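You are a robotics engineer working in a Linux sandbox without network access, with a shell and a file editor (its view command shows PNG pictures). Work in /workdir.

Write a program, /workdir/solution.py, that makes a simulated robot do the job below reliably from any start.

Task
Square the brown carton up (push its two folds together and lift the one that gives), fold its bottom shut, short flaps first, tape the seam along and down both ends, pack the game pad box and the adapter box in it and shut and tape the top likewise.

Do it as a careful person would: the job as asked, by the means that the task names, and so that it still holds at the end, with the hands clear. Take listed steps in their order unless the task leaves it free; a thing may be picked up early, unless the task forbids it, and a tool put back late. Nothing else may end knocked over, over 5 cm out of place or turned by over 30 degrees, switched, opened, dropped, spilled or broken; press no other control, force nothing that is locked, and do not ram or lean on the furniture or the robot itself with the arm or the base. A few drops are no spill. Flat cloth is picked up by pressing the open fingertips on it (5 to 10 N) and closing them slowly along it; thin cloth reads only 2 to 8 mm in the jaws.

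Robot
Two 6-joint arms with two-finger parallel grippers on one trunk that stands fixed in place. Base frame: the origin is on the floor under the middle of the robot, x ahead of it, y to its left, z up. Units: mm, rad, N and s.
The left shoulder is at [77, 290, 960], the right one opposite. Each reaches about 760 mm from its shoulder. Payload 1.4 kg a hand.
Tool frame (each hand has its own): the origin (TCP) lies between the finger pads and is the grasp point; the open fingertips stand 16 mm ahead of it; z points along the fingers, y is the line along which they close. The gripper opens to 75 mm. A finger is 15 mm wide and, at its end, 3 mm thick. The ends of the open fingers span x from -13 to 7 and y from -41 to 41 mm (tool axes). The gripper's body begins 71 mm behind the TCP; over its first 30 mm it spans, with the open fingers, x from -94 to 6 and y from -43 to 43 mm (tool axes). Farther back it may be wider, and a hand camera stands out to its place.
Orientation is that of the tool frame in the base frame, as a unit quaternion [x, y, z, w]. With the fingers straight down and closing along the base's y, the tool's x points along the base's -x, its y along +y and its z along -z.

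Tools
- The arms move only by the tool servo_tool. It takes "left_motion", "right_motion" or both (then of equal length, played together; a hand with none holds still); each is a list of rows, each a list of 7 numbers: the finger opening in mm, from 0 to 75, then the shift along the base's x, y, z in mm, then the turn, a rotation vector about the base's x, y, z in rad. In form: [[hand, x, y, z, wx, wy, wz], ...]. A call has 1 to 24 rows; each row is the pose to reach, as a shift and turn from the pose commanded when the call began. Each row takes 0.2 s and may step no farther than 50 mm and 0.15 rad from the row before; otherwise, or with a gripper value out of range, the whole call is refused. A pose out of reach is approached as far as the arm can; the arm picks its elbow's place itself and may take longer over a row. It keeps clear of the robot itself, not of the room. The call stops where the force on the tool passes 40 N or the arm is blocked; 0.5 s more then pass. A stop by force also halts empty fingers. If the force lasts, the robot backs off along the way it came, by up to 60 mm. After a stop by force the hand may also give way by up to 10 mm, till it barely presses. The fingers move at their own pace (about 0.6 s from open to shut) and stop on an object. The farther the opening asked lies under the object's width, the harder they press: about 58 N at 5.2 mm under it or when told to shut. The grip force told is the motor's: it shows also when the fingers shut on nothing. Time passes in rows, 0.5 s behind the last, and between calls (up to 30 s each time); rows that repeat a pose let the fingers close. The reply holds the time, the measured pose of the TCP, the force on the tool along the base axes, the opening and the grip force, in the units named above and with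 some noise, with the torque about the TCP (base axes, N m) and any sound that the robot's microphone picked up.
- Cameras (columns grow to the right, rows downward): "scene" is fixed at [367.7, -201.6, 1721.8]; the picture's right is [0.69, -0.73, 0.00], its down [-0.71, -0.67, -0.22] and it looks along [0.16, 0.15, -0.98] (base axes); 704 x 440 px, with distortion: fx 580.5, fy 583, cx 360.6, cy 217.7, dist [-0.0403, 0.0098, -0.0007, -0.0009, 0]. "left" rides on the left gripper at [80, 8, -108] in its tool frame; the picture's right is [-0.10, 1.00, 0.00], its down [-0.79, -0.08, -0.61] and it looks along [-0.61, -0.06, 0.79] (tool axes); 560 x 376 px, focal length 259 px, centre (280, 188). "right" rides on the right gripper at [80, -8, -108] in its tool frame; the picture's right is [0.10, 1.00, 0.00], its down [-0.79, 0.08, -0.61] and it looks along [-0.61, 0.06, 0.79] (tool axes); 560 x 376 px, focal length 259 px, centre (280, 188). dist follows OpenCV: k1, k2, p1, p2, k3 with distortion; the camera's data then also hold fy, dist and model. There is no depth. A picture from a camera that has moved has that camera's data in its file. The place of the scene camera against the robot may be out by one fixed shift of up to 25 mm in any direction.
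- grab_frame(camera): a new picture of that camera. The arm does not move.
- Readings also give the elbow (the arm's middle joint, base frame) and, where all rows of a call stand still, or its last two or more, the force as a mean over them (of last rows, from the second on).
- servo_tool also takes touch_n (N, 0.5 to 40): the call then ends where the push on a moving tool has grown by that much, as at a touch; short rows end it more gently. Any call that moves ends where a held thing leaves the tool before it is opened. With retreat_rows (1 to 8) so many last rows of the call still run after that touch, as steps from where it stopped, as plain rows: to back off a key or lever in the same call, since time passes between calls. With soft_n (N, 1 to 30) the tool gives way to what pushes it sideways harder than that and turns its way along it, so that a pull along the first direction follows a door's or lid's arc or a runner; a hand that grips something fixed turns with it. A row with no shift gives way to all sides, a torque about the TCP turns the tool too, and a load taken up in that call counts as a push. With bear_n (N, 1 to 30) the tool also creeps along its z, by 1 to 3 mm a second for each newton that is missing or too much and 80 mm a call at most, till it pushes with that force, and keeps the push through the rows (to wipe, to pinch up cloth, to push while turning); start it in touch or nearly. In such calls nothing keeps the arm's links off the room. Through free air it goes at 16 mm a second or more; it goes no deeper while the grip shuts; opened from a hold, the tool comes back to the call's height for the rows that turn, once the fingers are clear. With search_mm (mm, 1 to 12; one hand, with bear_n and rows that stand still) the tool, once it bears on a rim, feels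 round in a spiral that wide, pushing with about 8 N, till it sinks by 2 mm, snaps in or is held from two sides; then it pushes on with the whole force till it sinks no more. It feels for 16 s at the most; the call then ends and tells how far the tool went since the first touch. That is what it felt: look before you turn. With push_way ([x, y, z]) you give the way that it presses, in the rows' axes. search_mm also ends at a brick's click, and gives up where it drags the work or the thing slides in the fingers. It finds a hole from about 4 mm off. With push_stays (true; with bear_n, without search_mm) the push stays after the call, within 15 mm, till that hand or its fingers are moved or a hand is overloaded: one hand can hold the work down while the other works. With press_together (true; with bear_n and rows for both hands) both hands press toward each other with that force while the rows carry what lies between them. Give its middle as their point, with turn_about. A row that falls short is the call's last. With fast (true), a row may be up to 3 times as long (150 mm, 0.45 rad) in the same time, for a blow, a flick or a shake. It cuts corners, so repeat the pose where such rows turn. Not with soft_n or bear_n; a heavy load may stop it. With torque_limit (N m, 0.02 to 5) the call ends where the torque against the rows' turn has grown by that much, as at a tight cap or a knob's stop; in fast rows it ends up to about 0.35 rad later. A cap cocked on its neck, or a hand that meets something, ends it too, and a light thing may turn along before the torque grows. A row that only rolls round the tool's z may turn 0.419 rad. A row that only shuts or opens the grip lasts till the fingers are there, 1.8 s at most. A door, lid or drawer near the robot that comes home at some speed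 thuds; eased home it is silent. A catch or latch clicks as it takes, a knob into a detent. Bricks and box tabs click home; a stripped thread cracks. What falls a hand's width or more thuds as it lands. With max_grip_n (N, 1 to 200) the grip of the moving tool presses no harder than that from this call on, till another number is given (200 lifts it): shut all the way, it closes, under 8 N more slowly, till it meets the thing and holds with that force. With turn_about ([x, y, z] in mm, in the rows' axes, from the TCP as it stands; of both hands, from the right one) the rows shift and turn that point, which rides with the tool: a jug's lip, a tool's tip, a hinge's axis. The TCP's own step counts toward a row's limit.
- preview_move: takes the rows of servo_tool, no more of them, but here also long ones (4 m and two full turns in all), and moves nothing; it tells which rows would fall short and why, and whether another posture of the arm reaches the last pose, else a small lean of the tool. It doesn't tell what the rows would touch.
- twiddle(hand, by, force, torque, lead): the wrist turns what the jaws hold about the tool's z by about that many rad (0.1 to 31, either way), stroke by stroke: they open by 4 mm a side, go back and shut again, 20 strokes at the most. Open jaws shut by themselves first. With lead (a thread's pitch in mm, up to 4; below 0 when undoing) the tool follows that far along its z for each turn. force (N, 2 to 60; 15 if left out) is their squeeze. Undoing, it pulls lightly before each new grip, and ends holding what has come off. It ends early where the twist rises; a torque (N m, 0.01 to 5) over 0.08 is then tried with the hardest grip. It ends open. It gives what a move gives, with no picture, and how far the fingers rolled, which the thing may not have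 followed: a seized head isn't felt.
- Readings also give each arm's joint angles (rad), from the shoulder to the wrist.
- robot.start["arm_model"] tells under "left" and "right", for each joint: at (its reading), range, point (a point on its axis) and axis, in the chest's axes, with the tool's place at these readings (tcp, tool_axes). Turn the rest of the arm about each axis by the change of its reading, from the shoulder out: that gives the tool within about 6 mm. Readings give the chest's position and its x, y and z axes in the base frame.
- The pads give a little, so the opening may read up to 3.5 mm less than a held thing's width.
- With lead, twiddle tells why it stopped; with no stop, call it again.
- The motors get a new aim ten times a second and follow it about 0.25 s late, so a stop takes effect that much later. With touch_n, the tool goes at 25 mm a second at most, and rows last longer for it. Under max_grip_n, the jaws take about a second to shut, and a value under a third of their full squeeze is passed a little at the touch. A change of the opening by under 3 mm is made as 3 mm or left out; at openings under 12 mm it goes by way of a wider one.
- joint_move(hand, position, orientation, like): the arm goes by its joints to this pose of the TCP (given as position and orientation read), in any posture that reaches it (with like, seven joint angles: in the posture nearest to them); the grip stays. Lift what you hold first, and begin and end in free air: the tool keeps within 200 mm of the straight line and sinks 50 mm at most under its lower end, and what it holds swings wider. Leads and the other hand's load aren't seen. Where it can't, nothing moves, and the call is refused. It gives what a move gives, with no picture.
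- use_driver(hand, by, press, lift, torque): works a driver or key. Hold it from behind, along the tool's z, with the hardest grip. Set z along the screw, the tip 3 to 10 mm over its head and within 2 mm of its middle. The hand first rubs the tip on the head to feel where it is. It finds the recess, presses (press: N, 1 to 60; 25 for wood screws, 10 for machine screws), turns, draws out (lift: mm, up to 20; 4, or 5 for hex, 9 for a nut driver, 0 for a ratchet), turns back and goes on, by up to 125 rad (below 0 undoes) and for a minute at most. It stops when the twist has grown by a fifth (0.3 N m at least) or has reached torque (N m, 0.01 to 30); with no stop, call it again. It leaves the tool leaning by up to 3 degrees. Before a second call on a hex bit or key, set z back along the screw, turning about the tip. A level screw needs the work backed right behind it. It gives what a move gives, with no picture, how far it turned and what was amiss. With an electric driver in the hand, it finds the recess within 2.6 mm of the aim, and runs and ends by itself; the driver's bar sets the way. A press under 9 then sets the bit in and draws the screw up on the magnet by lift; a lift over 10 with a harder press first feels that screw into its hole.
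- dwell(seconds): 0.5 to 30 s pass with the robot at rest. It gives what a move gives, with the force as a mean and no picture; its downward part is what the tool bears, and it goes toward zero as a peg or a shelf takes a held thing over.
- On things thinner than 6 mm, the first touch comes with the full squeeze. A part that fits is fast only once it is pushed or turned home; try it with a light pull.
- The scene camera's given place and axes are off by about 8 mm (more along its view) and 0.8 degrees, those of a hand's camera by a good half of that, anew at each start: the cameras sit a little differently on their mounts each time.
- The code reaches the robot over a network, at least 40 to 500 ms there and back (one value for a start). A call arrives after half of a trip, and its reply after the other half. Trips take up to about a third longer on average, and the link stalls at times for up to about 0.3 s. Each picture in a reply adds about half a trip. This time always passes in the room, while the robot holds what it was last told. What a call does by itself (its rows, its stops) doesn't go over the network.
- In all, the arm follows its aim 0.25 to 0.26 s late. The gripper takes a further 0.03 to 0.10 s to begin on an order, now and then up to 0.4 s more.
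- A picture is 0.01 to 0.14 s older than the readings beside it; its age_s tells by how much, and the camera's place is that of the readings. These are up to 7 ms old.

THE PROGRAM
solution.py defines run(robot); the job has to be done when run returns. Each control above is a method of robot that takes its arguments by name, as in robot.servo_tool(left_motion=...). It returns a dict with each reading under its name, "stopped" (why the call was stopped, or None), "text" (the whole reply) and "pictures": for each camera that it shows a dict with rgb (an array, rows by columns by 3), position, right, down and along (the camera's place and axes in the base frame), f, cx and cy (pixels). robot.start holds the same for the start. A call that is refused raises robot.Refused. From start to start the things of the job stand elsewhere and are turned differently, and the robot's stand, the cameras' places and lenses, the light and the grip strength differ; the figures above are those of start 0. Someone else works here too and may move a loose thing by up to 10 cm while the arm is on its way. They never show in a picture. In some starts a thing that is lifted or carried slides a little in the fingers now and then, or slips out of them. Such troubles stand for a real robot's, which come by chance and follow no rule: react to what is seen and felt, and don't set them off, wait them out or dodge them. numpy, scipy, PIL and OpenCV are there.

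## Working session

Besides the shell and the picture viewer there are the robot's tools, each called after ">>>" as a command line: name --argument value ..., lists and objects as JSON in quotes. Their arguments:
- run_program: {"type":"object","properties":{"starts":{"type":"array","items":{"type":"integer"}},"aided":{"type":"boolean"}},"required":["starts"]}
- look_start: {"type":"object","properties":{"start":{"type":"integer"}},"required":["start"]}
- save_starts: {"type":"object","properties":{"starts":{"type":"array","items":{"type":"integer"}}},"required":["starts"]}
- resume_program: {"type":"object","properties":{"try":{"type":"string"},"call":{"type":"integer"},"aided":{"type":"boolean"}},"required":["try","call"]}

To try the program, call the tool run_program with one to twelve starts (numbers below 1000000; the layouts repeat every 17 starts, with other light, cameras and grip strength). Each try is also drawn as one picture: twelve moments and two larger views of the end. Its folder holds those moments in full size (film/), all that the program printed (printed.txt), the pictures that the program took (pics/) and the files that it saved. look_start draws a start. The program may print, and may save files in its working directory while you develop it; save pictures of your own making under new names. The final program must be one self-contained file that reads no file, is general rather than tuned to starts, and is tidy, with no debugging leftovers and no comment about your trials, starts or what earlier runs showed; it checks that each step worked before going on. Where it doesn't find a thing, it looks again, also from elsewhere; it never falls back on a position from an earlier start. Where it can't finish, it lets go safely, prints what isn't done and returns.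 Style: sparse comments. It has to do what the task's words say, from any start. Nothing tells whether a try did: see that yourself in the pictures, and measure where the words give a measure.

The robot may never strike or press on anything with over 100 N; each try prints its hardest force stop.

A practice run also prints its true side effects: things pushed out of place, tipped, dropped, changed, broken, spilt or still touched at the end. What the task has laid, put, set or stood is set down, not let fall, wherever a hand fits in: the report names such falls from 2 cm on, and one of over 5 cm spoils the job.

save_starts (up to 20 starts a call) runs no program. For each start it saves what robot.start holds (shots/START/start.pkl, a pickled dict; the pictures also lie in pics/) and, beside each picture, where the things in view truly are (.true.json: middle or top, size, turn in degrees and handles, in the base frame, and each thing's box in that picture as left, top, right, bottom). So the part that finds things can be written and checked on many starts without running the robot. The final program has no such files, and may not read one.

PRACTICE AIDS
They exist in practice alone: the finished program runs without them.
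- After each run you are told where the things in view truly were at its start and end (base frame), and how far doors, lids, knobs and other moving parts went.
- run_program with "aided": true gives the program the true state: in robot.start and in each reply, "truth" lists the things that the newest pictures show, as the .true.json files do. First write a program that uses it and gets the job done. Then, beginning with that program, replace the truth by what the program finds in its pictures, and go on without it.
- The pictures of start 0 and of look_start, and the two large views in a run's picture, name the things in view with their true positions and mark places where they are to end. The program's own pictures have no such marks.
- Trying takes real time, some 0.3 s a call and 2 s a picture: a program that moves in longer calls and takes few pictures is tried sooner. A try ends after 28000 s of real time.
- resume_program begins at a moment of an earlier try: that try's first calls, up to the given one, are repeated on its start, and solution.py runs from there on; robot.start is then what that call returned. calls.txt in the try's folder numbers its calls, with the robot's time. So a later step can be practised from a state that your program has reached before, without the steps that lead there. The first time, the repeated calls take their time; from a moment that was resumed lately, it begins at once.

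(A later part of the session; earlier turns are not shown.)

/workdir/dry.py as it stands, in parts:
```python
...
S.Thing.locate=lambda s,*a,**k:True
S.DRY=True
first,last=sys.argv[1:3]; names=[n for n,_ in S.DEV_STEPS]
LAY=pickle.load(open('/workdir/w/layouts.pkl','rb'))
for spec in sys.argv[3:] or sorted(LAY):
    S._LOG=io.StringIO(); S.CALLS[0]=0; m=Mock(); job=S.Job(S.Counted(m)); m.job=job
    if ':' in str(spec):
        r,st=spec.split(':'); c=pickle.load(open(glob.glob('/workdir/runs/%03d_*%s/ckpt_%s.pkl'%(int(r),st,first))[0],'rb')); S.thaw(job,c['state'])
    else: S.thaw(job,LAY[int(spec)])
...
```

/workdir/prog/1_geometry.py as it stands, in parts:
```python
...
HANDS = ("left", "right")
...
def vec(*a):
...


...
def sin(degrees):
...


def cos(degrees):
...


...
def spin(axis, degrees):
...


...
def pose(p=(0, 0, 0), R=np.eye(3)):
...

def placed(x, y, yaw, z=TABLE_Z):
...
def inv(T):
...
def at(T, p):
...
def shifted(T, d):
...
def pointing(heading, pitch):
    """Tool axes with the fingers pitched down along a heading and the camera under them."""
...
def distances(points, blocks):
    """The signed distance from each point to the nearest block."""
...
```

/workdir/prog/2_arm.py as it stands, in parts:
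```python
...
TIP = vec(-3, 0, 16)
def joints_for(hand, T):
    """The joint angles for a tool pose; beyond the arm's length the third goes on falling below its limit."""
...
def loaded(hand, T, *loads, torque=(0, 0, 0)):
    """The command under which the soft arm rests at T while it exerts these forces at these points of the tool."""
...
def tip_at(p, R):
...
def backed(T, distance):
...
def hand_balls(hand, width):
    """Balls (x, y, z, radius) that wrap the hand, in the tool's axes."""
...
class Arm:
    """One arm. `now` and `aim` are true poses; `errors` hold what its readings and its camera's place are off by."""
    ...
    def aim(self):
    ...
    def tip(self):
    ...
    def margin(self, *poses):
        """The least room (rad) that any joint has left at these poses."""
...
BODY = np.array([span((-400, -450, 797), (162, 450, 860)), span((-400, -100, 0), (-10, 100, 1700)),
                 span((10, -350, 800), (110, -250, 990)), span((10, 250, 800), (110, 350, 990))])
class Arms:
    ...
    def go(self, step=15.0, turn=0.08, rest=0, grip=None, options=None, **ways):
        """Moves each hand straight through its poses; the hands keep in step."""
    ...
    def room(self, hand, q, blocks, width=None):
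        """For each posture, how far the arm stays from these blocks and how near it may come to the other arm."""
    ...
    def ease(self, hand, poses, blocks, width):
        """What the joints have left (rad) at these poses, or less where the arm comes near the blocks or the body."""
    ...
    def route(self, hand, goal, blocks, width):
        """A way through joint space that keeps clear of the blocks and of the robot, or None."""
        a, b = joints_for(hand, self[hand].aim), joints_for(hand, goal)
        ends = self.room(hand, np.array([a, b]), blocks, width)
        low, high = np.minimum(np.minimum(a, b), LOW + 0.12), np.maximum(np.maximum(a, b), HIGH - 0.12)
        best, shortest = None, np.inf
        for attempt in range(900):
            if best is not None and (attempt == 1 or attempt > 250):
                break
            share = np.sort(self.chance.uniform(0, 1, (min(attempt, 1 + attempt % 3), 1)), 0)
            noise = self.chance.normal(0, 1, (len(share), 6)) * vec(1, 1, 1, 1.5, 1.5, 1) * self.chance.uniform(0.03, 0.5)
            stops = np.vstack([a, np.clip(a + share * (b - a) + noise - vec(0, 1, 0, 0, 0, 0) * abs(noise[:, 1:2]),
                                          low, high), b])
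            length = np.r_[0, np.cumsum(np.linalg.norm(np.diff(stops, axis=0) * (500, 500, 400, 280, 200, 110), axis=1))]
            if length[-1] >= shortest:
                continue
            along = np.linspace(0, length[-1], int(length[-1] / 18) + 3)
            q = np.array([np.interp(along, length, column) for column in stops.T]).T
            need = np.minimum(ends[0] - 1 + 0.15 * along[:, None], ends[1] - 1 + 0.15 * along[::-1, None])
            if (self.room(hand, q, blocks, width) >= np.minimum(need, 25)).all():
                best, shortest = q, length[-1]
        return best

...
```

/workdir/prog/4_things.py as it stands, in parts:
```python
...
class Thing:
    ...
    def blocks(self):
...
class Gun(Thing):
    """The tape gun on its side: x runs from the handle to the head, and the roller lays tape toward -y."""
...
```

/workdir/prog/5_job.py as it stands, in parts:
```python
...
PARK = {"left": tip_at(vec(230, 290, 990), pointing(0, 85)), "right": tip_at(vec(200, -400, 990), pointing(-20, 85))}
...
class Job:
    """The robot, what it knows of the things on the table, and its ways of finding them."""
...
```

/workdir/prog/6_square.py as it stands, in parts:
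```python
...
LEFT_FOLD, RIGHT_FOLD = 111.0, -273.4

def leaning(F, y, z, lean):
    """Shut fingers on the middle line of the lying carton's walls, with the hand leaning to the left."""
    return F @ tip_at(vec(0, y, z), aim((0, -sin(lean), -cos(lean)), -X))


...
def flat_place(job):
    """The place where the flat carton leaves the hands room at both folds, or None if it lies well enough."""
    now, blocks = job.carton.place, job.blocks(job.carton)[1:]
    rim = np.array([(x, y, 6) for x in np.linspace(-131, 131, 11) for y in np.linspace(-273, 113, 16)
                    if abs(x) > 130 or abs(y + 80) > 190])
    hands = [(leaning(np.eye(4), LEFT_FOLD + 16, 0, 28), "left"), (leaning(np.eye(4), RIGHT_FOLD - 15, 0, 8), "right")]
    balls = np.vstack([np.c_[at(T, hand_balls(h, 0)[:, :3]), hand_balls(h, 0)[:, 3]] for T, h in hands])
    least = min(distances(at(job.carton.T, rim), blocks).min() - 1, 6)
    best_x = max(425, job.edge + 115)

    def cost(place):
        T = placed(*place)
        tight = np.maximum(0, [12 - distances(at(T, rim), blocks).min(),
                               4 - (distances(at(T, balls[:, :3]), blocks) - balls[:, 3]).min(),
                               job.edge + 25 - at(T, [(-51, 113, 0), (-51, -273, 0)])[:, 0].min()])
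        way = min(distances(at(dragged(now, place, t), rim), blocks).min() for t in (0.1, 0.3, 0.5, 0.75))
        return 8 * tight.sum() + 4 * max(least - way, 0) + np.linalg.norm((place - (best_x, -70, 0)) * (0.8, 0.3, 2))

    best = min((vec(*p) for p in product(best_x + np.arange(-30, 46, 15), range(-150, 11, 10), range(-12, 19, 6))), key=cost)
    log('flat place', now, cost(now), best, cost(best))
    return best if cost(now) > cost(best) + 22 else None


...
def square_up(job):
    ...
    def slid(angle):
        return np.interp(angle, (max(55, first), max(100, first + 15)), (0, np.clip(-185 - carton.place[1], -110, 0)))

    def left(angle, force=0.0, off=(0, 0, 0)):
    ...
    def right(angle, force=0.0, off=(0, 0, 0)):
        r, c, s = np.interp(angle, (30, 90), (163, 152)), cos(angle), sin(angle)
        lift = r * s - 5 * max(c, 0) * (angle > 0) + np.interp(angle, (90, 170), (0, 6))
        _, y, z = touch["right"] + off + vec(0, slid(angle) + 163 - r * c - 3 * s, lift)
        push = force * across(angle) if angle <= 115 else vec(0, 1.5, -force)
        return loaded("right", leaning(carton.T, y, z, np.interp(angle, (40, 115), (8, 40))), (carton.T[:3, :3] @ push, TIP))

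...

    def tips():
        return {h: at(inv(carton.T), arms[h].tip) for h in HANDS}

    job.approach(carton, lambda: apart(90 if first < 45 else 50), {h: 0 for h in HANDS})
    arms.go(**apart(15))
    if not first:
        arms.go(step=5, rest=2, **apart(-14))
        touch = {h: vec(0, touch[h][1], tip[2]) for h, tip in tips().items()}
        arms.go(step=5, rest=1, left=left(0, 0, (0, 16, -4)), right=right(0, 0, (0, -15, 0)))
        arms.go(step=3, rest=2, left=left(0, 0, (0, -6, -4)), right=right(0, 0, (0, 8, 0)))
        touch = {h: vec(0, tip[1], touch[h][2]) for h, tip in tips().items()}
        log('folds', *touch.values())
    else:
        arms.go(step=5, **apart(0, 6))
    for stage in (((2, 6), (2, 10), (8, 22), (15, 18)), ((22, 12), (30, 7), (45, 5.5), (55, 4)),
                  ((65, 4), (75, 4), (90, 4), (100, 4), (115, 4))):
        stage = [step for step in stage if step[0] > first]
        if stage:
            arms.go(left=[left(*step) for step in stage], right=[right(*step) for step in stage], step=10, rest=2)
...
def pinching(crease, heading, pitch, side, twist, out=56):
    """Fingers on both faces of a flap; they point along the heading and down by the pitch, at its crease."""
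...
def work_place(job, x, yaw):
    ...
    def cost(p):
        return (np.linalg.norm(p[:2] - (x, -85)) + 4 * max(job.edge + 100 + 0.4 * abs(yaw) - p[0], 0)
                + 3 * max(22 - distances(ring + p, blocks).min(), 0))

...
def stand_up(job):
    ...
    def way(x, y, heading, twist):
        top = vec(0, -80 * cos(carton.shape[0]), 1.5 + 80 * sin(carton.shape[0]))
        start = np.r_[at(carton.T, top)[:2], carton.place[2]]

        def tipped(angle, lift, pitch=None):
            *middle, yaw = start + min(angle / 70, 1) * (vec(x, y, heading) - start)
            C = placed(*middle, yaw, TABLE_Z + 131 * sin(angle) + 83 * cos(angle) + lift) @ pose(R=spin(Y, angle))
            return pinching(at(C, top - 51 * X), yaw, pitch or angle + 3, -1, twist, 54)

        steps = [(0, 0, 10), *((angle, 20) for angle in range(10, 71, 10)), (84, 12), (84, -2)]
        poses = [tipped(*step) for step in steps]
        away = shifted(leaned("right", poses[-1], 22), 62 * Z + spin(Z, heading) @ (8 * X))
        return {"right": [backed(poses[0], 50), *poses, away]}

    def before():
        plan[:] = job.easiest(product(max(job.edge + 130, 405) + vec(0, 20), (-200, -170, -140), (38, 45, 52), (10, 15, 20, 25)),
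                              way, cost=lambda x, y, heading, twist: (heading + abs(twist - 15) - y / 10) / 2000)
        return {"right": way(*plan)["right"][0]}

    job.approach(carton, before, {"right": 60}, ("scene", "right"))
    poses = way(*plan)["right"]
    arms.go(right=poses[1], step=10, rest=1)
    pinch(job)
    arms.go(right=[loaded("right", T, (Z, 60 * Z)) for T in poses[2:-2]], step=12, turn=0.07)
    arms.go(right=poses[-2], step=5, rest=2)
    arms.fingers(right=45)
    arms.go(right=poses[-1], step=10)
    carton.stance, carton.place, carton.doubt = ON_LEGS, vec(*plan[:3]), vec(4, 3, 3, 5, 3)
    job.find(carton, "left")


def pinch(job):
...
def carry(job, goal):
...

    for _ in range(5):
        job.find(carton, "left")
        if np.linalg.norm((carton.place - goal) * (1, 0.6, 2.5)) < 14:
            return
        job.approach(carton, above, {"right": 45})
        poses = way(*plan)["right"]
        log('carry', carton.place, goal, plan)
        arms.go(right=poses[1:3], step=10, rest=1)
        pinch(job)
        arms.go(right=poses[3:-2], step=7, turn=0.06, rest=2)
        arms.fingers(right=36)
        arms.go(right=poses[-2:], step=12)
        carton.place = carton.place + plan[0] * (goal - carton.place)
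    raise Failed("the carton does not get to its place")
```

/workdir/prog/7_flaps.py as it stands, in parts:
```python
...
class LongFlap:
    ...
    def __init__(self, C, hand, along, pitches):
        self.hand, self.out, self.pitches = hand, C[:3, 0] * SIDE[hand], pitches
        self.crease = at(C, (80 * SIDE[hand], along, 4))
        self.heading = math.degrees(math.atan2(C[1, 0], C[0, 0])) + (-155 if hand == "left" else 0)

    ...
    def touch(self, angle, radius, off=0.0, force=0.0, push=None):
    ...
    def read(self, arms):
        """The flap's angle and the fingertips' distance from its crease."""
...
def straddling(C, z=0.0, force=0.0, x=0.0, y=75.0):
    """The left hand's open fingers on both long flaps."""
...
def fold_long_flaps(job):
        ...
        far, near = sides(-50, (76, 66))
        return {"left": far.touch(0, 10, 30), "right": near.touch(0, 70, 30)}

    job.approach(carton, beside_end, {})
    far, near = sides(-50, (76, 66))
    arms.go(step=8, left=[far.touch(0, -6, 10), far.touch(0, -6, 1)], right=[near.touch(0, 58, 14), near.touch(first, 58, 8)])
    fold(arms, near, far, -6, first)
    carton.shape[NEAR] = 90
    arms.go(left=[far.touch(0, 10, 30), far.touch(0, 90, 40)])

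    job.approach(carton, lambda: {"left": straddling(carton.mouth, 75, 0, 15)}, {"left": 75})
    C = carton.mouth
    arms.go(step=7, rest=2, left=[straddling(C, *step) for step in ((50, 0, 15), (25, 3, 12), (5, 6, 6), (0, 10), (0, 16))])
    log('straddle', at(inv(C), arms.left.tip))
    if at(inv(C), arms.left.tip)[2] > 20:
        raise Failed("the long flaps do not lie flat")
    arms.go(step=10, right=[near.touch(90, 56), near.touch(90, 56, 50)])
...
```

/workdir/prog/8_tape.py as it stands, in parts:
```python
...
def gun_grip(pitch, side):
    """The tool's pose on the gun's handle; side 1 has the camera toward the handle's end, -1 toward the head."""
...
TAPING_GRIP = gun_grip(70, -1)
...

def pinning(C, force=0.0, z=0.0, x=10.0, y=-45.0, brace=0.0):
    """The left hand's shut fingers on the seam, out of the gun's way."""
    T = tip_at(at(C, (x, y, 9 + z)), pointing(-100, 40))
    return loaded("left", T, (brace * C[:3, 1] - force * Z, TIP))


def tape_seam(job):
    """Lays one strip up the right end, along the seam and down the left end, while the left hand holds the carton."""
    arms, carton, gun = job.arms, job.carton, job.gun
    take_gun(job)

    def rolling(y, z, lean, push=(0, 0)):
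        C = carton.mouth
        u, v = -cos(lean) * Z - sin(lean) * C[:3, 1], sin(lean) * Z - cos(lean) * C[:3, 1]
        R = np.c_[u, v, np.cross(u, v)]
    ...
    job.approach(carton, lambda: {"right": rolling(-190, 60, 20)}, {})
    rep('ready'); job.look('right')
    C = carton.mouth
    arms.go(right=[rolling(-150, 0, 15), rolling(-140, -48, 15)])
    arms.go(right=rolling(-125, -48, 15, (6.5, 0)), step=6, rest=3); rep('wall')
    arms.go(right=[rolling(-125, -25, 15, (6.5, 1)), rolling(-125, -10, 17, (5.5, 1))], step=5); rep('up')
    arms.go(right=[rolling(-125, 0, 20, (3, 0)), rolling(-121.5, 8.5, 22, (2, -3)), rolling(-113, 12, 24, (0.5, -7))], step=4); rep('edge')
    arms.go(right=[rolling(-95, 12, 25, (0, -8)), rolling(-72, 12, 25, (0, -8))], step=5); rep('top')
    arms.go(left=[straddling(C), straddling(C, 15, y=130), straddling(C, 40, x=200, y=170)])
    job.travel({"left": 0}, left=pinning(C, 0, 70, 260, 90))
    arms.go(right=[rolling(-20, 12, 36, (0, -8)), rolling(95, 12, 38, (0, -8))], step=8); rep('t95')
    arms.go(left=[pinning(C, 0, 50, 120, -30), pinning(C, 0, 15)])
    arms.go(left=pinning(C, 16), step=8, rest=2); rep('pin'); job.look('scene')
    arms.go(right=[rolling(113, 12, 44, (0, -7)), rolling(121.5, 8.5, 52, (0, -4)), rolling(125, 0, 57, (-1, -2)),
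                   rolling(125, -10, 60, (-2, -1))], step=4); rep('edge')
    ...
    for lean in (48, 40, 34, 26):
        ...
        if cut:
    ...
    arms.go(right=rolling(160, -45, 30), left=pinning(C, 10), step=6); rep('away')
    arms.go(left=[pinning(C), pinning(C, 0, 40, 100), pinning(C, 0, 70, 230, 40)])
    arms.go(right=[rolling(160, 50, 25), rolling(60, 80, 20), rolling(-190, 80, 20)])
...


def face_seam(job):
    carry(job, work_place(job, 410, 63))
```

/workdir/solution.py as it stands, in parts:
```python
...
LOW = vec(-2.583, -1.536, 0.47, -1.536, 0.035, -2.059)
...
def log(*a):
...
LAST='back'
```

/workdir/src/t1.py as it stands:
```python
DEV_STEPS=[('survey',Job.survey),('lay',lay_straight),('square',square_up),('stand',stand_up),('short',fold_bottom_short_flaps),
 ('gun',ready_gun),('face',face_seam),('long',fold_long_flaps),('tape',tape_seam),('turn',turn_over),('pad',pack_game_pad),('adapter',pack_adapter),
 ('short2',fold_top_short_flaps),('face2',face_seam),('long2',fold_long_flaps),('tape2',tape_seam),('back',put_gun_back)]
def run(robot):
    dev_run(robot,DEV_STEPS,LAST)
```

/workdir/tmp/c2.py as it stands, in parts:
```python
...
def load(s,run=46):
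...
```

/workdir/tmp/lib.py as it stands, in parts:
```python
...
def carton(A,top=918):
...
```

```bash
cd /workdir && python3 - <<'E'
p='prog/6_square.py'; s=open(p).read()
s=s.replace("touch = {h: vec(0, touch[h][1], tip[2]) for h, tip in tips().items()}","touch = {h: touch[h] + np.clip(tip - touch[h], -5, 5) * Z for h, tip in tips().items()}")
s=s.replace("touch = {h: vec(0, tip[1], touch[h][2]) for h, tip in tips().items()}","touch = {h: touch[h] + np.clip(tip - touch[h], -5, 5) * Y for h, tip in tips().items()}")
open(p,'w').write(s)
E
./mk back; ./p <<'E'
c=pickle.load(open('/workdir/runs/054_start41/ckpt_stand.pkl','rb'))['state']
class R:
    start={**{h+'_position':PARK[h][:3,3] for h in HANDS},**{h+'_orientation':Rotation.from_matrix(PARK[h][:3,:3]).as_quat() for h in HANDS},**{h+'_grip_width':0. for h in HANDS}}
j=Job(R()); j.room=c['job']['room']; j.edge=300; j.carton.place=vec(440,-190,0); j.carton.shape[0]=91
for x in (425,440,460):
  j.carton.place[0]=x
  for tw in (10,15,25):
    T0=pinching(at(j.carton.T,(-51,0,164.5)),0,10,-1,tw,54)
    for b,up in ((0,0),(50,0),(50,60),(50,120)):
        T=shifted(backed(T0,b),up*Z); q=joints_for('right',T); print(x,tw,b,up,np.round(q,2),np.round(j.arms.room('right',q,j.blocks(),60)),round(j.right.margin(T),2))
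E
```

```text
425 10 0 0 [ 1.04  0.22  2.89 -1.08  2.75 -1.17] [  8. 290.  23.] 0.17
425 10 50 0 [ 1.27  0.01  2.81 -0.28  2.93 -0.65] [ 15. 281.   7.] 0.17
425 10 50 60 [ 1.27 -0.27  2.69  0.12  2.93 -0.65] [ 40. 268.  13.] 0.17
425 10 50 120 [ 1.27 -0.41  2.51  0.44  2.93 -0.65] [ 98. 266.  56.] 0.17
425 15 0 0 [ 1.04  0.22  2.81 -0.88  2.83 -1.06] [  7. 282.  31.] 0.26
425 15 50 0 [ 1.26  0.11  2.63  0.16  2.97 -0.29] [ 15. 271.   8.] 0.13
425 15 50 60 [ 1.26 -0.1   2.51  0.49  2.97 -0.29] [ 39. 257.  15.] 0.13
425 15 50 120 [ 1.26 -0.23  2.35  0.78  2.97 -0.29] [ 98. 254.  50.] 0.13
425 25 0 0 [ 1.04  0.25  2.58 -0.22  2.96 -0.61] [  6. 257.  32.] 0.14
425 25 50 0 [1.23 0.44 2.24 1.03 2.95 0.49] [ 13. 194.  29.] 0.15
425 25 50 60 [1.23 0.27 2.16 1.27 2.95 0.49] [ 38. 187.  31.] 0.15
425 25 50 120 [1.23 0.16 2.03 1.51 2.95 0.49] [ 96. 193.  32.] 0.0
440 10 0 0 [ 0.98  0.26  2.87 -1.15  2.7  -1.23] [  8. 291.  27.] 0.2
440 10 50 0 [ 1.2   0.05  2.85 -0.59  2.89 -0.88] [ 15. 280.  21.] 0.22
440 10 50 60 [ 1.2  -0.26  2.74 -0.16  2.89 -0.88] [ 40. 267.  26.] 0.22
440 10 50 120 [ 1.2  -0.43  2.56  0.18  2.89 -0.88] [ 98. 264.  68.] 0.22
440 15 0 0 [ 0.99  0.27  2.79 -0.99  2.78 -1.14] [  7. 280.  34.] 0.27
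440 15 50 0 [ 1.2   0.1   2.7  -0.22  2.94 -0.61] [ 15. 270.  21.] 0.16
440 15 50 60 [ 1.2  -0.15  2.59  0.14  2.94 -0.61] [ 39. 256.  26.] 0.16
440 15 50 120 [ 1.2  -0.28  2.43  0.44  2.94 -0.61] [ 98. 253.  65.] 0.16
440 25 0 0 [ 0.99  0.28  2.6  -0.47  2.93 -0.81] [  6. 255.  38.] 0.17
440 25 50 0 [1.17 0.37 2.29 0.76 2.98 0.21] [ 13. 206.  35.] 0.12
440 25 50 60 [1.17 0.21 2.21 1.01 2.98 0.21] [ 38. 201.  42.] 0.12
440 25 50 120 [1.17 0.1  2.07 1.26 2.98 0.21] [ 96. 208.  48.] 0.12
460 10 0 0 [ 0.91  0.31  2.83 -1.21  2.63 -1.29] [  8. 291.  34.] 0.24
460 10 50 0 [ 1.12  0.12  2.86 -0.85  2.82 -1.06] [ 15. 279.  31.] 0.21
460 10 50 60 [ 1.12 -0.22  2.76 -0.41  2.82 -1.06] [ 40. 266.  45.] 0.29
460 10 50 120 [ 1.12 -0.41  2.6  -0.06  2.82 -1.06] [ 98. 263.  80.] 0.29
460 15 0 0 [ 0.92  0.32  2.76 -1.08  2.72 -1.22] [  7. 278.  43.] 0.31
460 15 50 0 [ 1.12  0.15  2.75 -0.58  2.89 -0.89] [ 15. 270.  38.] 0.21
460 15 50 60 [ 1.12 -0.13  2.65 -0.2   2.89 -0.89] [ 39. 256.  44.] 0.21
460 15 50 120 [ 1.12 -0.3   2.49  0.12  2.89 -0.89] [ 98. 252.  79.] 0.21
460 25 0 0 [ 0.93  0.33  2.59 -0.69  2.89 -0.99] [  6. 254.  50.] 0.22
460 25 50 0 [ 1.11  0.3   2.39  0.31  2.98 -0.22] [ 13. 229.  37.] 0.12
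460 25 50 60 [ 1.11  0.12  2.3   0.58  2.98 -0.22] [ 38. 221.  55.] 0.12
460 25 50 120 [ 1.11  0.01  2.15  0.84  2.98 -0.22] [ 96. 215.  71.] 0.12
```

```bash
cd /workdir && python3 - <<'E'
p='prog/6_square.py'; s=open(p).read()
s=s.replace('return {"right": [backed(poses[0], 50), *poses, away]}','return {"right": [shifted(backed(poses[0], 48), 100 * Z), backed(poses[0], 48), *poses, away]}')
s=s.replace('''    arms.go(right=poses[1], step=10, rest=1)
    pinch(job)
    arms.go(right=[loaded("right", T, (Z, 60 * Z)) for T in poses[2:-2]], step=12, turn=0.07)''','''    arms.go(right=poses[1:3], step=10, rest=1)
    pinch(job)
    arms.go(right=[loaded("right", T, (Z, 60 * Z)) for T in poses[3:-2]], step=12, turn=0.07)''')
open(p,'w').write(s)
p='prog/2_arm.py'; s=open(p).read()
s=s.replace('''            need = np.minimum(ends[0] - 1 + 0.15 * along[:, None], ends[1] - 1 + 0.15 * along[::-1, None])
            if (self.room(hand, q, blocks, width) >= np.minimum(need, 25)).all():
''','''            gain = 0.15 if attempt < 300 else 0.04
            need = np.minimum(np.minimum(ends[0] + gain * along[:, None], ends[1] + gain * along[::-1, None]) - 1, 25)
            if all((self.room(hand, q[k::4], blocks, width) >= need[k::4]).all() for k in (1, 0, 2, 3)[:len(q)]):
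''')
open(p,'w').write(s)
E
./mk back; time V=1 python3 dry.py lay back 15 | tr '|' '\n' | grep -v "fold \|roller\|width\|arc" | sed -e 's/np.float64//g' | cut -c1-150 | tr '\n' '|'
```

```text
# 15 t=257 calls=95 == lay | flat place [440. -85.   0.] 12.82 [425. -90.   0.] 6.0 | == square | !! game pad box 4 left -3.74 | !! game pad box 5 left -1.77 | !! game pad box 6 left 1.9 | folds [  0. 106.  -5.] [   0.  -268.4   -5. ] | REACH 12 right -0.07 | !! arms 12 33.76 | over [ -0.  114.7 170. ] [ 16.4 -48.5  42. ] | REACH 14 right -0.08 | == stand | easiest ((405.0), -200, 38, 15) 0.0 | == short | easiest (1, -1, 0) 0.0 | carry [ 405. -200.   38.] [400. -85.  -7.] [1, -1, 0] | short [ -6.3 106.5 -60.4] [  -7.5 -102.1  -56.7] | == gun | easiest (435, -505, 55) 0.0 | easiest (1, 90, 1) 0.0 | == face | easiest (0.8, -1, 0) 0.0 | carry [400. -85.  -7.] [410. -85.  63.] [0.8, -1, 0] | easiest (1, 1, 0) 0.0 | carry [408. -85.  49.] [410. -85.  63.] [1, 1, 0] | == long | straddle [ 29.9 149.7 -66. ] | == tape | REACH 99 left -0.19 | FAILED 98   File "/workdir/solution.py", line 434, in travel | self.play({h: evenly(links_for(h, way)[1], 42 * speed, 0.13 * speed)}, {h: grip.get(h, self[h].grip)}) | ~~~~~~~~~^^^^^^^^^^^^^^^^^^^^^^^^^^^^^^^^^^^^^^^^^^^^^^^^^^^^^^^^^^^^^^^^^^^^^^^^^^^^^^^^^^^^^^^^^^^^^ | File "/workdir/solution.py", line 1626, in _dev_play | try: return _play(self,tracks,*a,**k) | ~~~~~^^^^^^^^^^^^^^^^^^^^ | File "/workdir/solution.py", line 338, in play | raise Failed(f"the {h} hand does not reach that far") | solution.Failed: the left hand does not reach that far | |
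real	0m4.084s
user	0m4.215s
sys	0m0.070s
```

```bash
cd /workdir && python3 - <<'E'
p='/workdir/dry.py'; s=open(p).read()
s=s.replace("S.DRY=True","""S.DRY=True
_loaded=S.loaded; LOW={}
def loaded(h,T,*a,**k):
    m=JOB[0].arms[h].margin(_loaded(h,T,*a,**k))
    if m<-0.03 and not any(x.name=='easiest' for x in traceback.extract_stack()): S.log('   !! ff',S.CALLS[0],h,m)
    return T
S.loaded=loaded; JOB=[None]""").replace("m.job=job","m.job=JOB[0]=job")
open(p,'w').write(s)
E
cat > dr <<'E'
#!/bin/bash
cd /workdir; python3 dry.py "$@" | sed -e 's/np.float64//g' -e 's/ | /|/g' -e 's/File "\/workdir\/solution.py", //g' | cut -c1-${W:-1500}
E
chmod +x dr; time TB=4 K=easiest,carry ./dr lay back 15
```

```text
# 15 t=26 calls=11 == square|!! game pad box 4 left -3.74|!! game pad box 5 left -1.77|!! game pad box 6 left 1.9|REACH 9 right -0.02|REACH 10 right -0.03|!! ff 11 right -0.07|REACH 12 right -0.15|FAILED 11                 ~~~~~^^^^^^^^^^^^^^^^^^^^|line 338, in play|raise Failed(f"the {h} hand does not reach that far")|solution.Failed: the right hand does not reach that far
real	0m1.310s
user	0m1.377s
sys	0m0.072s
```

```bash
cd /workdir && ./p <<'E'
c=pickle.load(open('/workdir/runs/054_start41/ckpt_stand.pkl','rb'))['state']
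class R:
    start={**{h+'_position':PARK[h][:3,3] for h in HANDS},**{h+'_orientation':Rotation.from_matrix(PARK[h][:3,:3]).as_quat() for h in HANDS},**{h+'_grip_width':0. for h in HANDS}}
j=Job(R()); j.room=c['job']['room']; j.edge=300; j.carton.shape[0]=91
def over(F,angle,force,lean,turn=0):
    r,c,s=152,cos(angle),sin(angle); y=RIGHT_FOLD+163-r*c-3*s; z=r*s+np.interp(angle,(90,170),(0,6))
    T=leaning(F,y,z,lean); T=tip_at(at(T,TIP),spin(F[:3,1],turn)@T[:3,:3])
    return loaded('right',T,(F[:3,:3]@vec(0,1.5,-force),TIP))
for yaw in (-8,0,12):
 for x in (410,425,445):
  for y in (-185,-215,-245):
    j.carton.place=vec(x,y,yaw); F=j.carton.T
    m=[j.right.margin(*[over(F,a,f,lean,t) for a,f in ((116,8),(135,6),(150,5))]) for lean,t in ((40,0),(30,0),(40,-12),(30,-12))]
    e=[]
    for tw in (10,15,20,25):
        T0=pinching(at(F,(-51,0,164.5)),yaw,10,-1,tw,54); e.append(j.arms.ease('right',[T0,backed(T0,48),shifted(backed(T0,48),100*Z)],j.room[1:],60))
    print(yaw,x,y,np.round(m,2),np.round(e,2))
E
```

```text
-8 410 -185 [-0.05  0.17  0.18  0.38] [ 0.14 -0.04 -0.23 -0.37]
-8 410 -215 [0.07 0.24 0.28 0.45] [-0.03  0.05 -0.11 -0.27]
-8 410 -245 [0.17 0.3  0.37 0.52] [-0.08 -0.09 -0.03 -0.15]
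-8 425 -185 [-0.14  0.11  0.13  0.35] [ 0.13  0.15 -0.11 -0.3 ]
-8 425 -215 [0.01 0.2  0.24 0.43] [ 0.05  0.11  0.05 -0.17]
-8 425 -245 [0.12 0.26 0.34 0.5 ] [ 0.02  0.01  0.04 -0.01]
-8 445 -185 [-0.26  0.01  0.05  0.3 ] [ 0.14  0.13  0.12 -0.17]
-8 445 -215 [-0.13  0.12  0.18  0.38] [0.16 0.13 0.13 0.02]
-8 445 -245 [0.02 0.2  0.29 0.46] [0.14 0.14 0.12 0.13]
0 410 -185 [0.09 0.25 0.32 0.48] [-0.04  0.01  0.09 -0.09]
0 410 -215 [0.2  0.32 0.41 0.55] [-0.04 -0.07 -0.07  0.  ]
0 410 -245 [0.29 0.39 0.5  0.61] [-0.2  -0.1  -0.09 -0.1 ]
0 425 -185 [0.03 0.21 0.28 0.45] [0.06 0.08 0.13 0.09]
0 425 -215 [0.15 0.28 0.39 0.53] [0.   0.03 0.02 0.06]
0 425 -245 [0.25 0.35 0.48 0.59] [-0.17 -0.07  0.01 -0.  ]
0 445 -185 [-0.09  0.14  0.23  0.42] [0.19 0.17 0.13 0.12]
0 445 -215 [0.07 0.22 0.35 0.49] [0.04 0.15 0.15 0.12]
0 445 -245 [0.19 0.3  0.44 0.56] [-0.16 -0.02  0.1   0.13]
12 410 -185 [0.29 0.38 0.52 0.62] [-0.21 -0.1  -0.02 -0.05]
12 410 -215 [0.38 0.44 0.61 0.68] [-0.4  -0.26 -0.18 -0.09]
12 410 -245 [0.47 0.5  0.7  0.74] [-0.71 -0.41 -0.33 -0.25]
12 425 -185 [0.26 0.35 0.51 0.6 ] [-0.23 -0.09  0.02  0.05]
12 425 -215 [0.35 0.41 0.6  0.66] [-0.39 -0.28 -0.15 -0.05]
12 425 -245 [0.44 0.47 0.69 0.72] [-0.49 -0.45 -0.32 -0.21]
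12 445 -185 [0.2  0.3  0.48 0.58] [-0.22 -0.1   0.03  0.16]
12 445 -215 [0.31 0.37 0.58 0.64] [-0.37 -0.28 -0.16 -0.03]
12 445 -245 [0.4  0.43 0.67 0.69] [-0.49 -0.42 -0.33 -0.22]
```

```bash
cd /workdir && python3 - <<'E'
p='prog/6_square.py'; s=open(p).read()
s=s.replace('''def leaning(F, y, z, lean):
    """Shut fingers on the middle line of the lying carton's walls, with the hand leaning to the left."""
    return F @ tip_at(vec(0, y, z), aim((0, -sin(lean), -cos(lean)), -X))''','''def leaning(F, y, z, lean, back=0.0):
    """Shut fingers on the middle line of the lying carton's walls, with the hand leaning to the left and back."""
    return F @ tip_at(vec(0, y, z), spin(Y, -back) @ aim((0, -sin(lean), -cos(lean)), -X))''')
s=s.replace('''        return loaded("right", leaning(carton.T, y, z, np.interp(angle, (40, 115), (8, 40))), (carton.T[:3, :3] @ push, TIP))''',
'''        T = leaning(carton.T, y, z, np.interp(angle, (40, 115), (8, 38)), np.interp(angle, (40, 100), (0, 14)))
        return loaded("right", T, (carton.T[:3, :3] @ push, TIP))''')
s=s.replace("np.clip(-185 - carton.place[1], -110, 0)","np.clip(-170 - carton.place[1], -150, 0)")
s=s.replace("best_x = max(425, job.edge + 115)","best_x = max(435, job.edge + 115)")
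s=s.replace("job.edge + 25 - at(T, [(-51, 113, 0), (-51, -273, 0)])[:, 0].min()])","job.edge + 25 - at(T, [(-51, 113, 0), (-51, -273, 0)])[:, 0].min(),\n                               place[2] - (place[0] - 420) / 4])")
s=s.replace("(place - (best_x, -70, 0))","(place - (best_x, -80, -2))").replace("best_x + np.arange(-30, 46, 15), range(-150, 11, 10), range(-12, 19, 6)","best_x + np.arange(-40, 31, 10), range(-150, 11, 10), range(-14, 11, 4)")
open(p,'w').write(s)
E
./mk back; time TB=4 K=easiest,carry ./dr lay back 15
```

```text
# 15 t=244 calls=103 == square|!! game pad box 4 left -3.74|!! game pad box 5 left -1.77|!! game pad box 6 left 1.9|== stand|easiest ((405.0), -200, 38, 15) 0.0|== short|easiest (1, -1, 0) 0.0|carry [ 405. -200.   38.] [400. -85.  -7.] [1, -1, 0]|== gun|easiest (435, -505, 55) 0.0|easiest (1, 90, 1) 0.0|== face|easiest (0.8, -1, 0) 0.0|carry [400. -85.  -7.] [410. -85.  63.] [0.8, -1, 0]|easiest (1, 1, 0) 0.0|carry [408. -85.  49.] [410. -85.  63.] [1, 1, 0]|== tape|!! ff 106 left -0.19|REACH 107 left -0.19|FAILED 106                 ~~~~~^^^^^^^^^^^^^^^^^^^^|line 338, in play|raise Failed(f"the {h} hand does not reach that far")|solution.Failed: the left hand does not reach that far
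real	0m5.276s
user	0m5.141s
sys	0m0.073s
```

```bash
cd /workdir && ./p <<'E'
L=Arm('left')
for cx in (400,420,440):
  C=placed(cx,-85,63,918)
  for name,T in (('str',straddling(C)),('str16',straddling(C,0,16)),('75',straddling(C,75,0,15)),('130',straddling(C,15,y=130)),('110',straddling(C,30,y=110,x=20)),('200',straddling(C,40,x=200,y=170)),('b',straddling(C,60,x=120,y=100)),('wait',pinning(C,0,70,260,90)),('w2',pinning(C,0,50,120,-30)),('pin',pinning(C,16))):
    print(cx,name,np.round(joints_for('left',T),2),round(L.margin(T),2))
  print()
E
```

```text
400 str [1.   0.25 1.78 0.52 1.89 0.43] 1.0
400 str16 [1.   0.35 1.86 0.71 1.83 0.43] 0.81
400 75 [0.97 0.2  1.54 0.8  1.87 0.4 ] 0.73
400 130 [1.09 0.07 1.92 0.58 1.93 0.51] 0.95
400 110 [1.   0.08 1.86 0.61 1.89 0.43] 0.91
400 200 [ 0.42 -0.35  2.2   0.63  1.54 -0.04] 0.88
400 b [ 0.7  -0.04  1.87  0.66  1.71  0.18] 0.86
400 wait [ 0.    0.57  1.1   1.68  0.72 -1.84] -0.16
400 w2 [ 0.39  0.82  0.77  1.31  0.72 -1.25] 0.21
400 pin [ 0.61  0.92  1.1   0.99  0.97 -0.94] 0.54

420 str [0.96 0.29 1.73 0.52 1.86 0.39] 1.01
420 str16 [0.96 0.39 1.81 0.71 1.81 0.39] 0.81
420 75 [0.92 0.24 1.49 0.79 1.84 0.36] 0.73
420 130 [1.03 0.11 1.89 0.56 1.9  0.46] 0.96
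420 110 [0.95 0.12 1.81 0.6  1.86 0.39] 0.92
420 200 [ 0.39 -0.27  2.15  0.61  1.52 -0.07] 0.92
420 b [0.66 0.01 1.82 0.65 1.69 0.15] 0.87
420 wait [ 0.    0.68  0.92  1.74  0.72 -1.84] -0.23
420 w2 [ 0.37  1.03  0.37  1.51  0.72 -1.27] -0.15
420 pin [ 0.59  1.03  0.91  1.09  0.96 -0.97] 0.42

440 str [0.92 0.33 1.67 0.52 1.84 0.36] 1.0
440 str16 [0.92 0.44 1.76 0.72 1.79 0.36] 0.81
440 75 [0.88 0.29 1.43 0.8  1.82 0.33] 0.73
440 130 [0.98 0.14 1.85 0.55 1.88 0.42] 0.97
440 110 [0.91 0.16 1.77 0.59 1.83 0.35] 0.93
440 200 [ 0.36 -0.2   2.09  0.59  1.5  -0.09] 0.94
440 b [0.62 0.07 1.76 0.65 1.66 0.12] 0.87
440 wait [ 0.    0.82  0.69  1.84  0.72 -1.84] -0.33
440 w2 [ 0.36  0.96  0.54  1.43  0.72 -1.29] 0.01
440 pin [ 0.57  1.19  0.61  1.24  0.95 -0.99] 0.11
```

```bash
cd /workdir && python3 - <<'E'
p='prog/8_tape.py'; s=open(p).read()
a=s.index('def pinning('); b=s.index('def tape_seam')
s=s[:a]+'''def pinning(C, force=0.0, z=0.0, back=0.0, brace=0.0):
    """The left hand's shut fingers on the seam, out of the gun's way, or drawn back from there."""
    tip = at(C, (10, -45, 9 + z)) + back * Y
    return loaded("left", tip_at(tip, pointing(-98 + back / 8, 40)), (brace * C[:3, 1] - force * Z, TIP))


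'''+s[b:]
s=s.replace("straddling(C, 15, y=130), straddling(C, 40, x=200, y=170)])","straddling(C, 15, y=110), straddling(C, 50, x=70, y=120)])")
s=s.replace("left=pinning(C, 0, 70, 260, 90))","left=pinning(C, 0, 55, 170))")
s=s.replace("[pinning(C, 0, 50, 120, -30), pinning(C, 0, 15)]","[pinning(C, 0, 35, 70), pinning(C, 0, 15)]")
s=s.replace("[pinning(C), pinning(C, 0, 40, 100), pinning(C, 0, 70, 230, 40)]","[pinning(C), pinning(C, 0, 35, 70), pinning(C, 0, 55, 170)]")
open(p,'w').write(s)
E
./mk back; time TB=4 K=easiest,carry ./dr lay back 15 | sed -e 's/.*== tape|/== tape|/'
```

```text
== tape|!! body 112 right 7.38|!! body 113 right -9.39|!! body 114 right -9.4|!! body 115 right -9.54|!! body 116 right -3.4|easiest (435, -505, 55) 0.0|== pad|easiest (-1, 0) 0.0|REACH 156 left -0.07|== adapter|easiest (-1, 0) 0.0|== short2|easiest (1, -1, 0) 0.0|carry [400.  -85.  -46.3] [400. -85.  -7.] [1, -1, 0]|easiest (-20,) 0.0|== face2|easiest (0.8, -1, 0) 0.0|carry [400. -85.  -7.] [410. -85.  63.] [0.8, -1, 0]|easiest (1, 1, 0) 0.0|carry [408. -85.  49.] [410. -85.  63.] [1, 1, 0]|== tape2|!! body 253 right 7.2|!! body 254 right -9.61|!! body 255 right -9.61|!! body 256 right -9.62|!! body 257 right -3.48|easiest (435, -505, 55) 0.0|== back|easiest (1, 90, 1) 0.0
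real	0m10.382s
user	0m10.200s
sys	0m0.079s
```

```bash
cd /workdir && ./p <<'E'
class R:
    start={**{h+'_position':PARK[h][:3,3] for h in HANDS},**{h+'_orientation':Rotation.from_matrix(PARK[h][:3,:3]).as_quat() for h in HANDS},**{h+'_grip_width':0. for h in HANDS}}
j=Job(R()); G=Gun
def rolling(C,grip,y,z,lean,push=(0,0)):
    u, v = -cos(lean) * Z - sin(lean) * C[:3, 1], sin(lean) * Z - cos(lean) * C[:3, 1]
    R = np.c_[u, v, np.cross(u, v)]
    T = pose(at(C, (0, y, z + 7)) - R @ G.ROLLER, R) @ grip
    return loaded("right", T, (C[:3, :3] @ vec(0, *push), at(inv(grip), G.ROLLER)),(4.6*Z,at(inv(grip),G.MIDDLE)))
for gam in (70,76):
 grip=gun_grip(gam,-1)
 for cx,cy in ((400,-85),(415,-85),(430,-85),(415,-115),(430,-115)):
  out=[]
  for yaw in (58,63,68,73):
    e=[];b=[]
    for z in (918,839.5):
      C=placed(cx,cy,yaw,z)
      P=[rolling(C,grip,*a) for a in ((-190,60,20),(-140,-48,15),(-125,-48,15,(6.5,0)),(-72,12,25,(0,-8)),(95,12,38,(0,-8)),(125,-12,60,(-6,-1)),(125,-55,60,(-6,-1)),(125,-55,34,(-4.5,-1)),(160,50,25))]
      e.append(j.right.margin(*P)); b.append(j.arms.room('right',np.array([joints_for('right',T) for T in P]),BODY,24)[:,2].min()+8)
      e.append(j.left.margin(pinning(C,16),pinning(C,0,35,70),pinning(C,0,55,170)))
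    out.append('%d: R%.2f L%.2f b%3.0f'%(yaw,min(e[::2]),min(e[1::2]),min(b)))
  print(gam,cx,cy,' | '.join(out))
E
```

```text
70 400 -85 58: R0.42 L0.59 b -4 | 63: R0.37 L0.58 b-10 | 68: R0.24 L0.58 b-14 | 73: R0.11 L0.58 b-15
70 415 -85 58: R0.47 L0.52 b 11 | 63: R0.36 L0.52 b  5 | 68: R0.22 L0.52 b  1 | 73: R0.09 L0.52 b  0
70 430 -85 58: R0.49 L0.37 b 26 | 63: R0.35 L0.38 b 20 | 68: R0.22 L0.40 b 16 | 73: R-0.05 L0.41 b 15
70 415 -115 58: R0.37 L0.36 b 10 | 63: R0.24 L0.37 b  3 | 68: R0.11 L0.39 b -1 | 73: R-0.02 L0.41 b -5
70 430 -115 58: R0.37 L0.13 b 25 | 63: R0.23 L0.15 b 18 | 68: R0.10 L0.17 b 14 | 73: R-0.13 L0.20 b -6
76 400 -85 58: R0.35 L0.59 b  2 | 63: R0.27 L0.58 b -4 | 68: R0.16 L0.58 b -6 | 73: R0.03 L0.58 b -1
76 415 -85 58: R0.33 L0.52 b 17 | 63: R0.24 L0.52 b 11 | 68: R0.15 L0.52 b  9 | 73: R0.02 L0.52 b 11
76 430 -85 58: R0.30 L0.37 b 31 | 63: R0.21 L0.38 b 26 | 68: R0.12 L0.40 b 24 | 73: R0.02 L0.41 b 11
76 415 -115 58: R0.27 L0.36 b 16 | 63: R0.16 L0.37 b 10 | 68: R0.03 L0.39 b 10 | 73: R-0.10 L0.41 b-18
76 430 -115 58: R0.24 L0.13 b 30 | 63: R0.16 L0.15 b 25 | 68: R0.03 L0.17 b 13 | 73: R-0.10 L0.20 b-18
```

```bash
cd /workdir && sed -i 's/carry(job, work_place(job, 410, 63))/carry(job, work_place(job, 428, 60))/; s/pointing(-98 + back \/ 8, 40)/pointing(-101 + back \/ 8, 40)/' prog/8_tape.py && sed -i 's/3 \* max(22 - distances(ring/3 * max(15 - distances(ring/' prog/6_square.py && ./mk back && nproc && for n in 0 1 2 3 4 5 7 8 10 12 13 15; do (TB=2 W=700 ./dr lay back $n > tmp/dry_$n.txt &) ; done; sleep 60; cat tmp/dry_*.txt
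```

```text
2
# 0 t=210 calls=90 == square|!! game pad box 9 left 0.71|!! game pad box 10 left 2.31|== long|!! ff 93 left -0.12|REACH 94 left -0.48|FAILED 93     raise Failed(f"the {h} hand does not reach that far")|solution.Failed: the left hand does not reach that far
# 1 t=209 calls=90 == square|!! game pad box 9 left -3.09|!! game pad box 10 left -0.82|!! game pad box 11 left 2.63|!! game pad box 14 left 2.57|== long|REACH 94 left -0.4|FAILED 93     raise Failed(f"the {h} hand does not reach that far")|solution.Failed: the left hand does not reach that far
# 10 t=209 calls=90 == long|!! ff 93 left -0.12|REACH 94 left -0.48|FAILED 93     raise Failed(f"the {h} hand does not reach that far")|solution.Failed: the left hand does not reach that far
# 12 t=208 calls=90 == long|!! ff 93 left -0.12|REACH 94 left -0.48|FAILED 93     raise Failed(f"the {h} hand does not reach that far")|solution.Failed: the left hand does not reach that far
# 13 t=211 calls=90 == square|!! tape gun 9 right -3.91|!! tape gun 10 right -1.18|== long|!! ff 93 left -0.12|REACH 94 left -0.48|FAILED 93     raise Failed(f"the {h} hand does not reach that far")|solution.Failed: the left hand does not reach that far
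# 15 t=198 calls=85 == square|!! game pad box 4 left -3.74|!! game pad box 5 left -1.77|!! game pad box 6 left 1.9|== long|!! ff 88 left -0.12|REACH 89 left -0.48|FAILED 88     raise Failed(f"the {h} hand does not reach that far")|solution.Failed: the left hand does not reach that far
# 2 t=234 calls=99 == square|!! game pad box 15 left -0.46|== long|!! ff 102 left -0.09|REACH 103 left -0.24|FAILED 102     raise Failed(f"the {h} hand does not reach that far")|solution.Failed: the left hand does not reach that far
# 3 t=208 calls=90 == square|!! game pad box 9 left -2.26|!! tape gun 9 right -1.97|!! game pad box 10 left -0.42|!! tape gun 10 right 0.63|== long|!! ff 93 left -0.12|REACH 94 left -0.48|FAILED 93     raise Failed(f"the {h} hand does not reach that far")|solution.Failed: the left hand does not reach that far
# 4 t=211 calls=91 == long|!! ff 94 left -0.12|REACH 95 left -0.48|FAILED 94     raise Failed(f"the {h} hand does not reach that far")|solution.Failed: the left hand does not reach that far
# 5 t=209 calls=90 == long|!! ff 93 left -0.12|REACH 94 left -0.48|FAILED 93     raise Failed(f"the {h} hand does not reach that far")|solution.Failed: the left hand does not reach that far
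# 7 t=229 calls=98 == square|!! game pad box 9 left -2.49|!! game pad box 10 left -0.61|== long|!! ff 101 left -0.31|REACH 102 left -0.7|FAILED 101     raise Failed(f"the {h} hand does not reach that far")|solution.Failed: the left hand does not reach that far
# 8 t=209 calls=90 == square|!! tape gun 9 right 1.36|== long|!! ff 93 left -0.12|REACH 94 left -0.48|FAILED 93     raise Failed(f"the {h} hand does not reach that far")|solution.Failed: the left hand does not reach that far
```

```bash
cd /workdir && sed -i 's/(-155 if hand == "left" else 0)/(-140 if hand == "left" else 0)/; s/arms.go(left=\[far.touch(0, 10, 30), far.touch(0, 90, 40)\])/arms.go(left=shifted(far.touch(0, 20, 25), 50 * Y))/' prog/7_flaps.py && ./mk back && for n in 15 7 2; do TB=2 W=900 ./dr lay back $n; done
```

```text
# 15 t=645 calls=272 == square|!! game pad box 4 left -3.74|!! game pad box 5 left -1.77|!! game pad box 6 left 1.9|== pad|REACH 156 left -0.07
# 7 t=281 calls=119 == square|!! game pad box 9 left -2.49|!! game pad box 10 left -0.61|== long|!! arms 105 31.94|== tape|!! ff 122 left -0.27|REACH 123 left -0.27|FAILED 122     raise Failed(f"the {h} hand does not reach that far")|solution.Failed: the left hand does not reach that far
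# 2 t=680 calls=286 == square|!! game pad box 15 left -0.46|== tape|!! body 127 right 9.12|!! body 128 right 9.11|!! body 129 right 9.03|== tape2|!! body 262 right 8.9|!! body 263 right 8.9|!! body 264 right 8.88
```

```bash
cd /workdir && K=carry,easiest TB=2 W=1900 ./dr lay tape 7 | sed -e 's/.*== stand/== stand/'
```

```text
== stand|easiest ((430.0), -200, 45, 10) 0.01|== short|easiest (0.8, 1, 5) 0.02|carry [ 430. -200.   45.] [405. -90.  -7.] [0.8, 1, 5]|easiest (1, -1, 0) 0.0|carry [ 410.  -112.     3.4] [405. -90.  -7.] [1, -1, 0]|== gun|easiest (435, -505, 55) 0.0|easiest (1, 90, 1) 0.0|== face|easiest (0.8, -1, 0) 0.0|carry [405. -90.  -7.] [430. -90.  60.] [0.8, -1, 0]|easiest (1, 1, 0) 0.0|carry [425.  -90.   46.6] [430. -90.  60.] [1, 1, 0]|== long|!! arms 105 31.94|== tape|!! ff 122 left -0.27|REACH 123 left -0.27|FAILED 122     raise Failed(f"the {h} hand does not reach that far")|solution.Failed: the left hand does not reach that far
```

```bash
cd /workdir && ./p <<'E'
L=Arm('left'); G=Gun; grip=TAPING_GRIP
def gunpose(C,y,z,lean):
    u, v = -cos(lean) * Z - sin(lean) * C[:3, 1], sin(lean) * Z - cos(lean) * C[:3, 1]
    R = np.c_[u, v, np.cross(u, v)]
    return pose(at(C, (0, y, z + 7)) - R @ G.ROLLER, R)
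hull=Gun('g',(0,0,0)).hull(); hb=hand_balls('left',0); rb=hand_balls('right',24)
for py in (-45,-30):
 for head in (-161,-155,-148,-140):
  for pitch in (40,):
    C=placed(430,-90,60,918); P=lambda z=0,f=0:loaded('left',tip_at(at(C,(10,py,9+z)),pointing(60+head,pitch)),(-f*Z,TIP))
    pts=at(P(-8),hb[:,:3]); o=[]
    for a in ((95,12,38),(113,12,44),(125,-10,60),(125,-55,60),(125,-55,40)):
        T=gunpose(C,*a); d=(distances(pts,at(T,hull))-hb[:,3]).min(); r=(np.linalg.norm(pts[:,None]-at(T@grip,rb[:,:3]),axis=-1)-hb[:,3:]-rb[:,3]).min(); o.append('%3.0f/%3.0f'%(d,r))
    print(py,head,pitch,'margin %.2f %.2f'%(L.margin(P(15)),L.margin(P(0,16))),*o)
E
```

```text
-45 -161 40 margin -0.08 0.19  49/171  71/202  91/250 113/249  77/198
-45 -155 40 margin 0.30 0.46  44/160  63/190  84/238 106/241  70/186
-45 -148 40 margin 0.51 0.66  38/147  55/176  76/225  98/231  61/172
-45 -140 40 margin 0.67 0.80  30/132  47/161  69/210  90/216  52/157
-30 -161 40 margin 0.25 0.42  34/159  59/188  79/236 100/234  63/184
-30 -155 40 margin 0.47 0.59  30/147  52/177  72/224  92/227  56/173
-30 -148 40 margin 0.64 0.73  24/134  44/163  64/211  84/217  47/159
-30 -140 40 margin 0.79 0.85  19/119  36/148  57/195  76/202  38/143
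```

```bash
cd /workdir && sed -i 's/pointing(-101 + back \/ 8, 40)/pointing(-92 + back \/ 10, 40)/' prog/8_tape.py && ./mk back && TB=2 W=900 ./dr lay back 7
```

```text
# 7 t=386 calls=162 == square|!! game pad box 9 left -2.49|!! game pad box 10 left -0.61|== long|!! arms 105 31.94|== tape|!! body 126 right 3.97|!! body 127 right 3.97|!! body 128 right 3.83|!! body 129 right 9.93|== pad|REACH 166 left -0.61|FAILED 165     raise Failed(f"the {h} hand does not reach that far")|solution.Failed: the left hand does not reach that far
```

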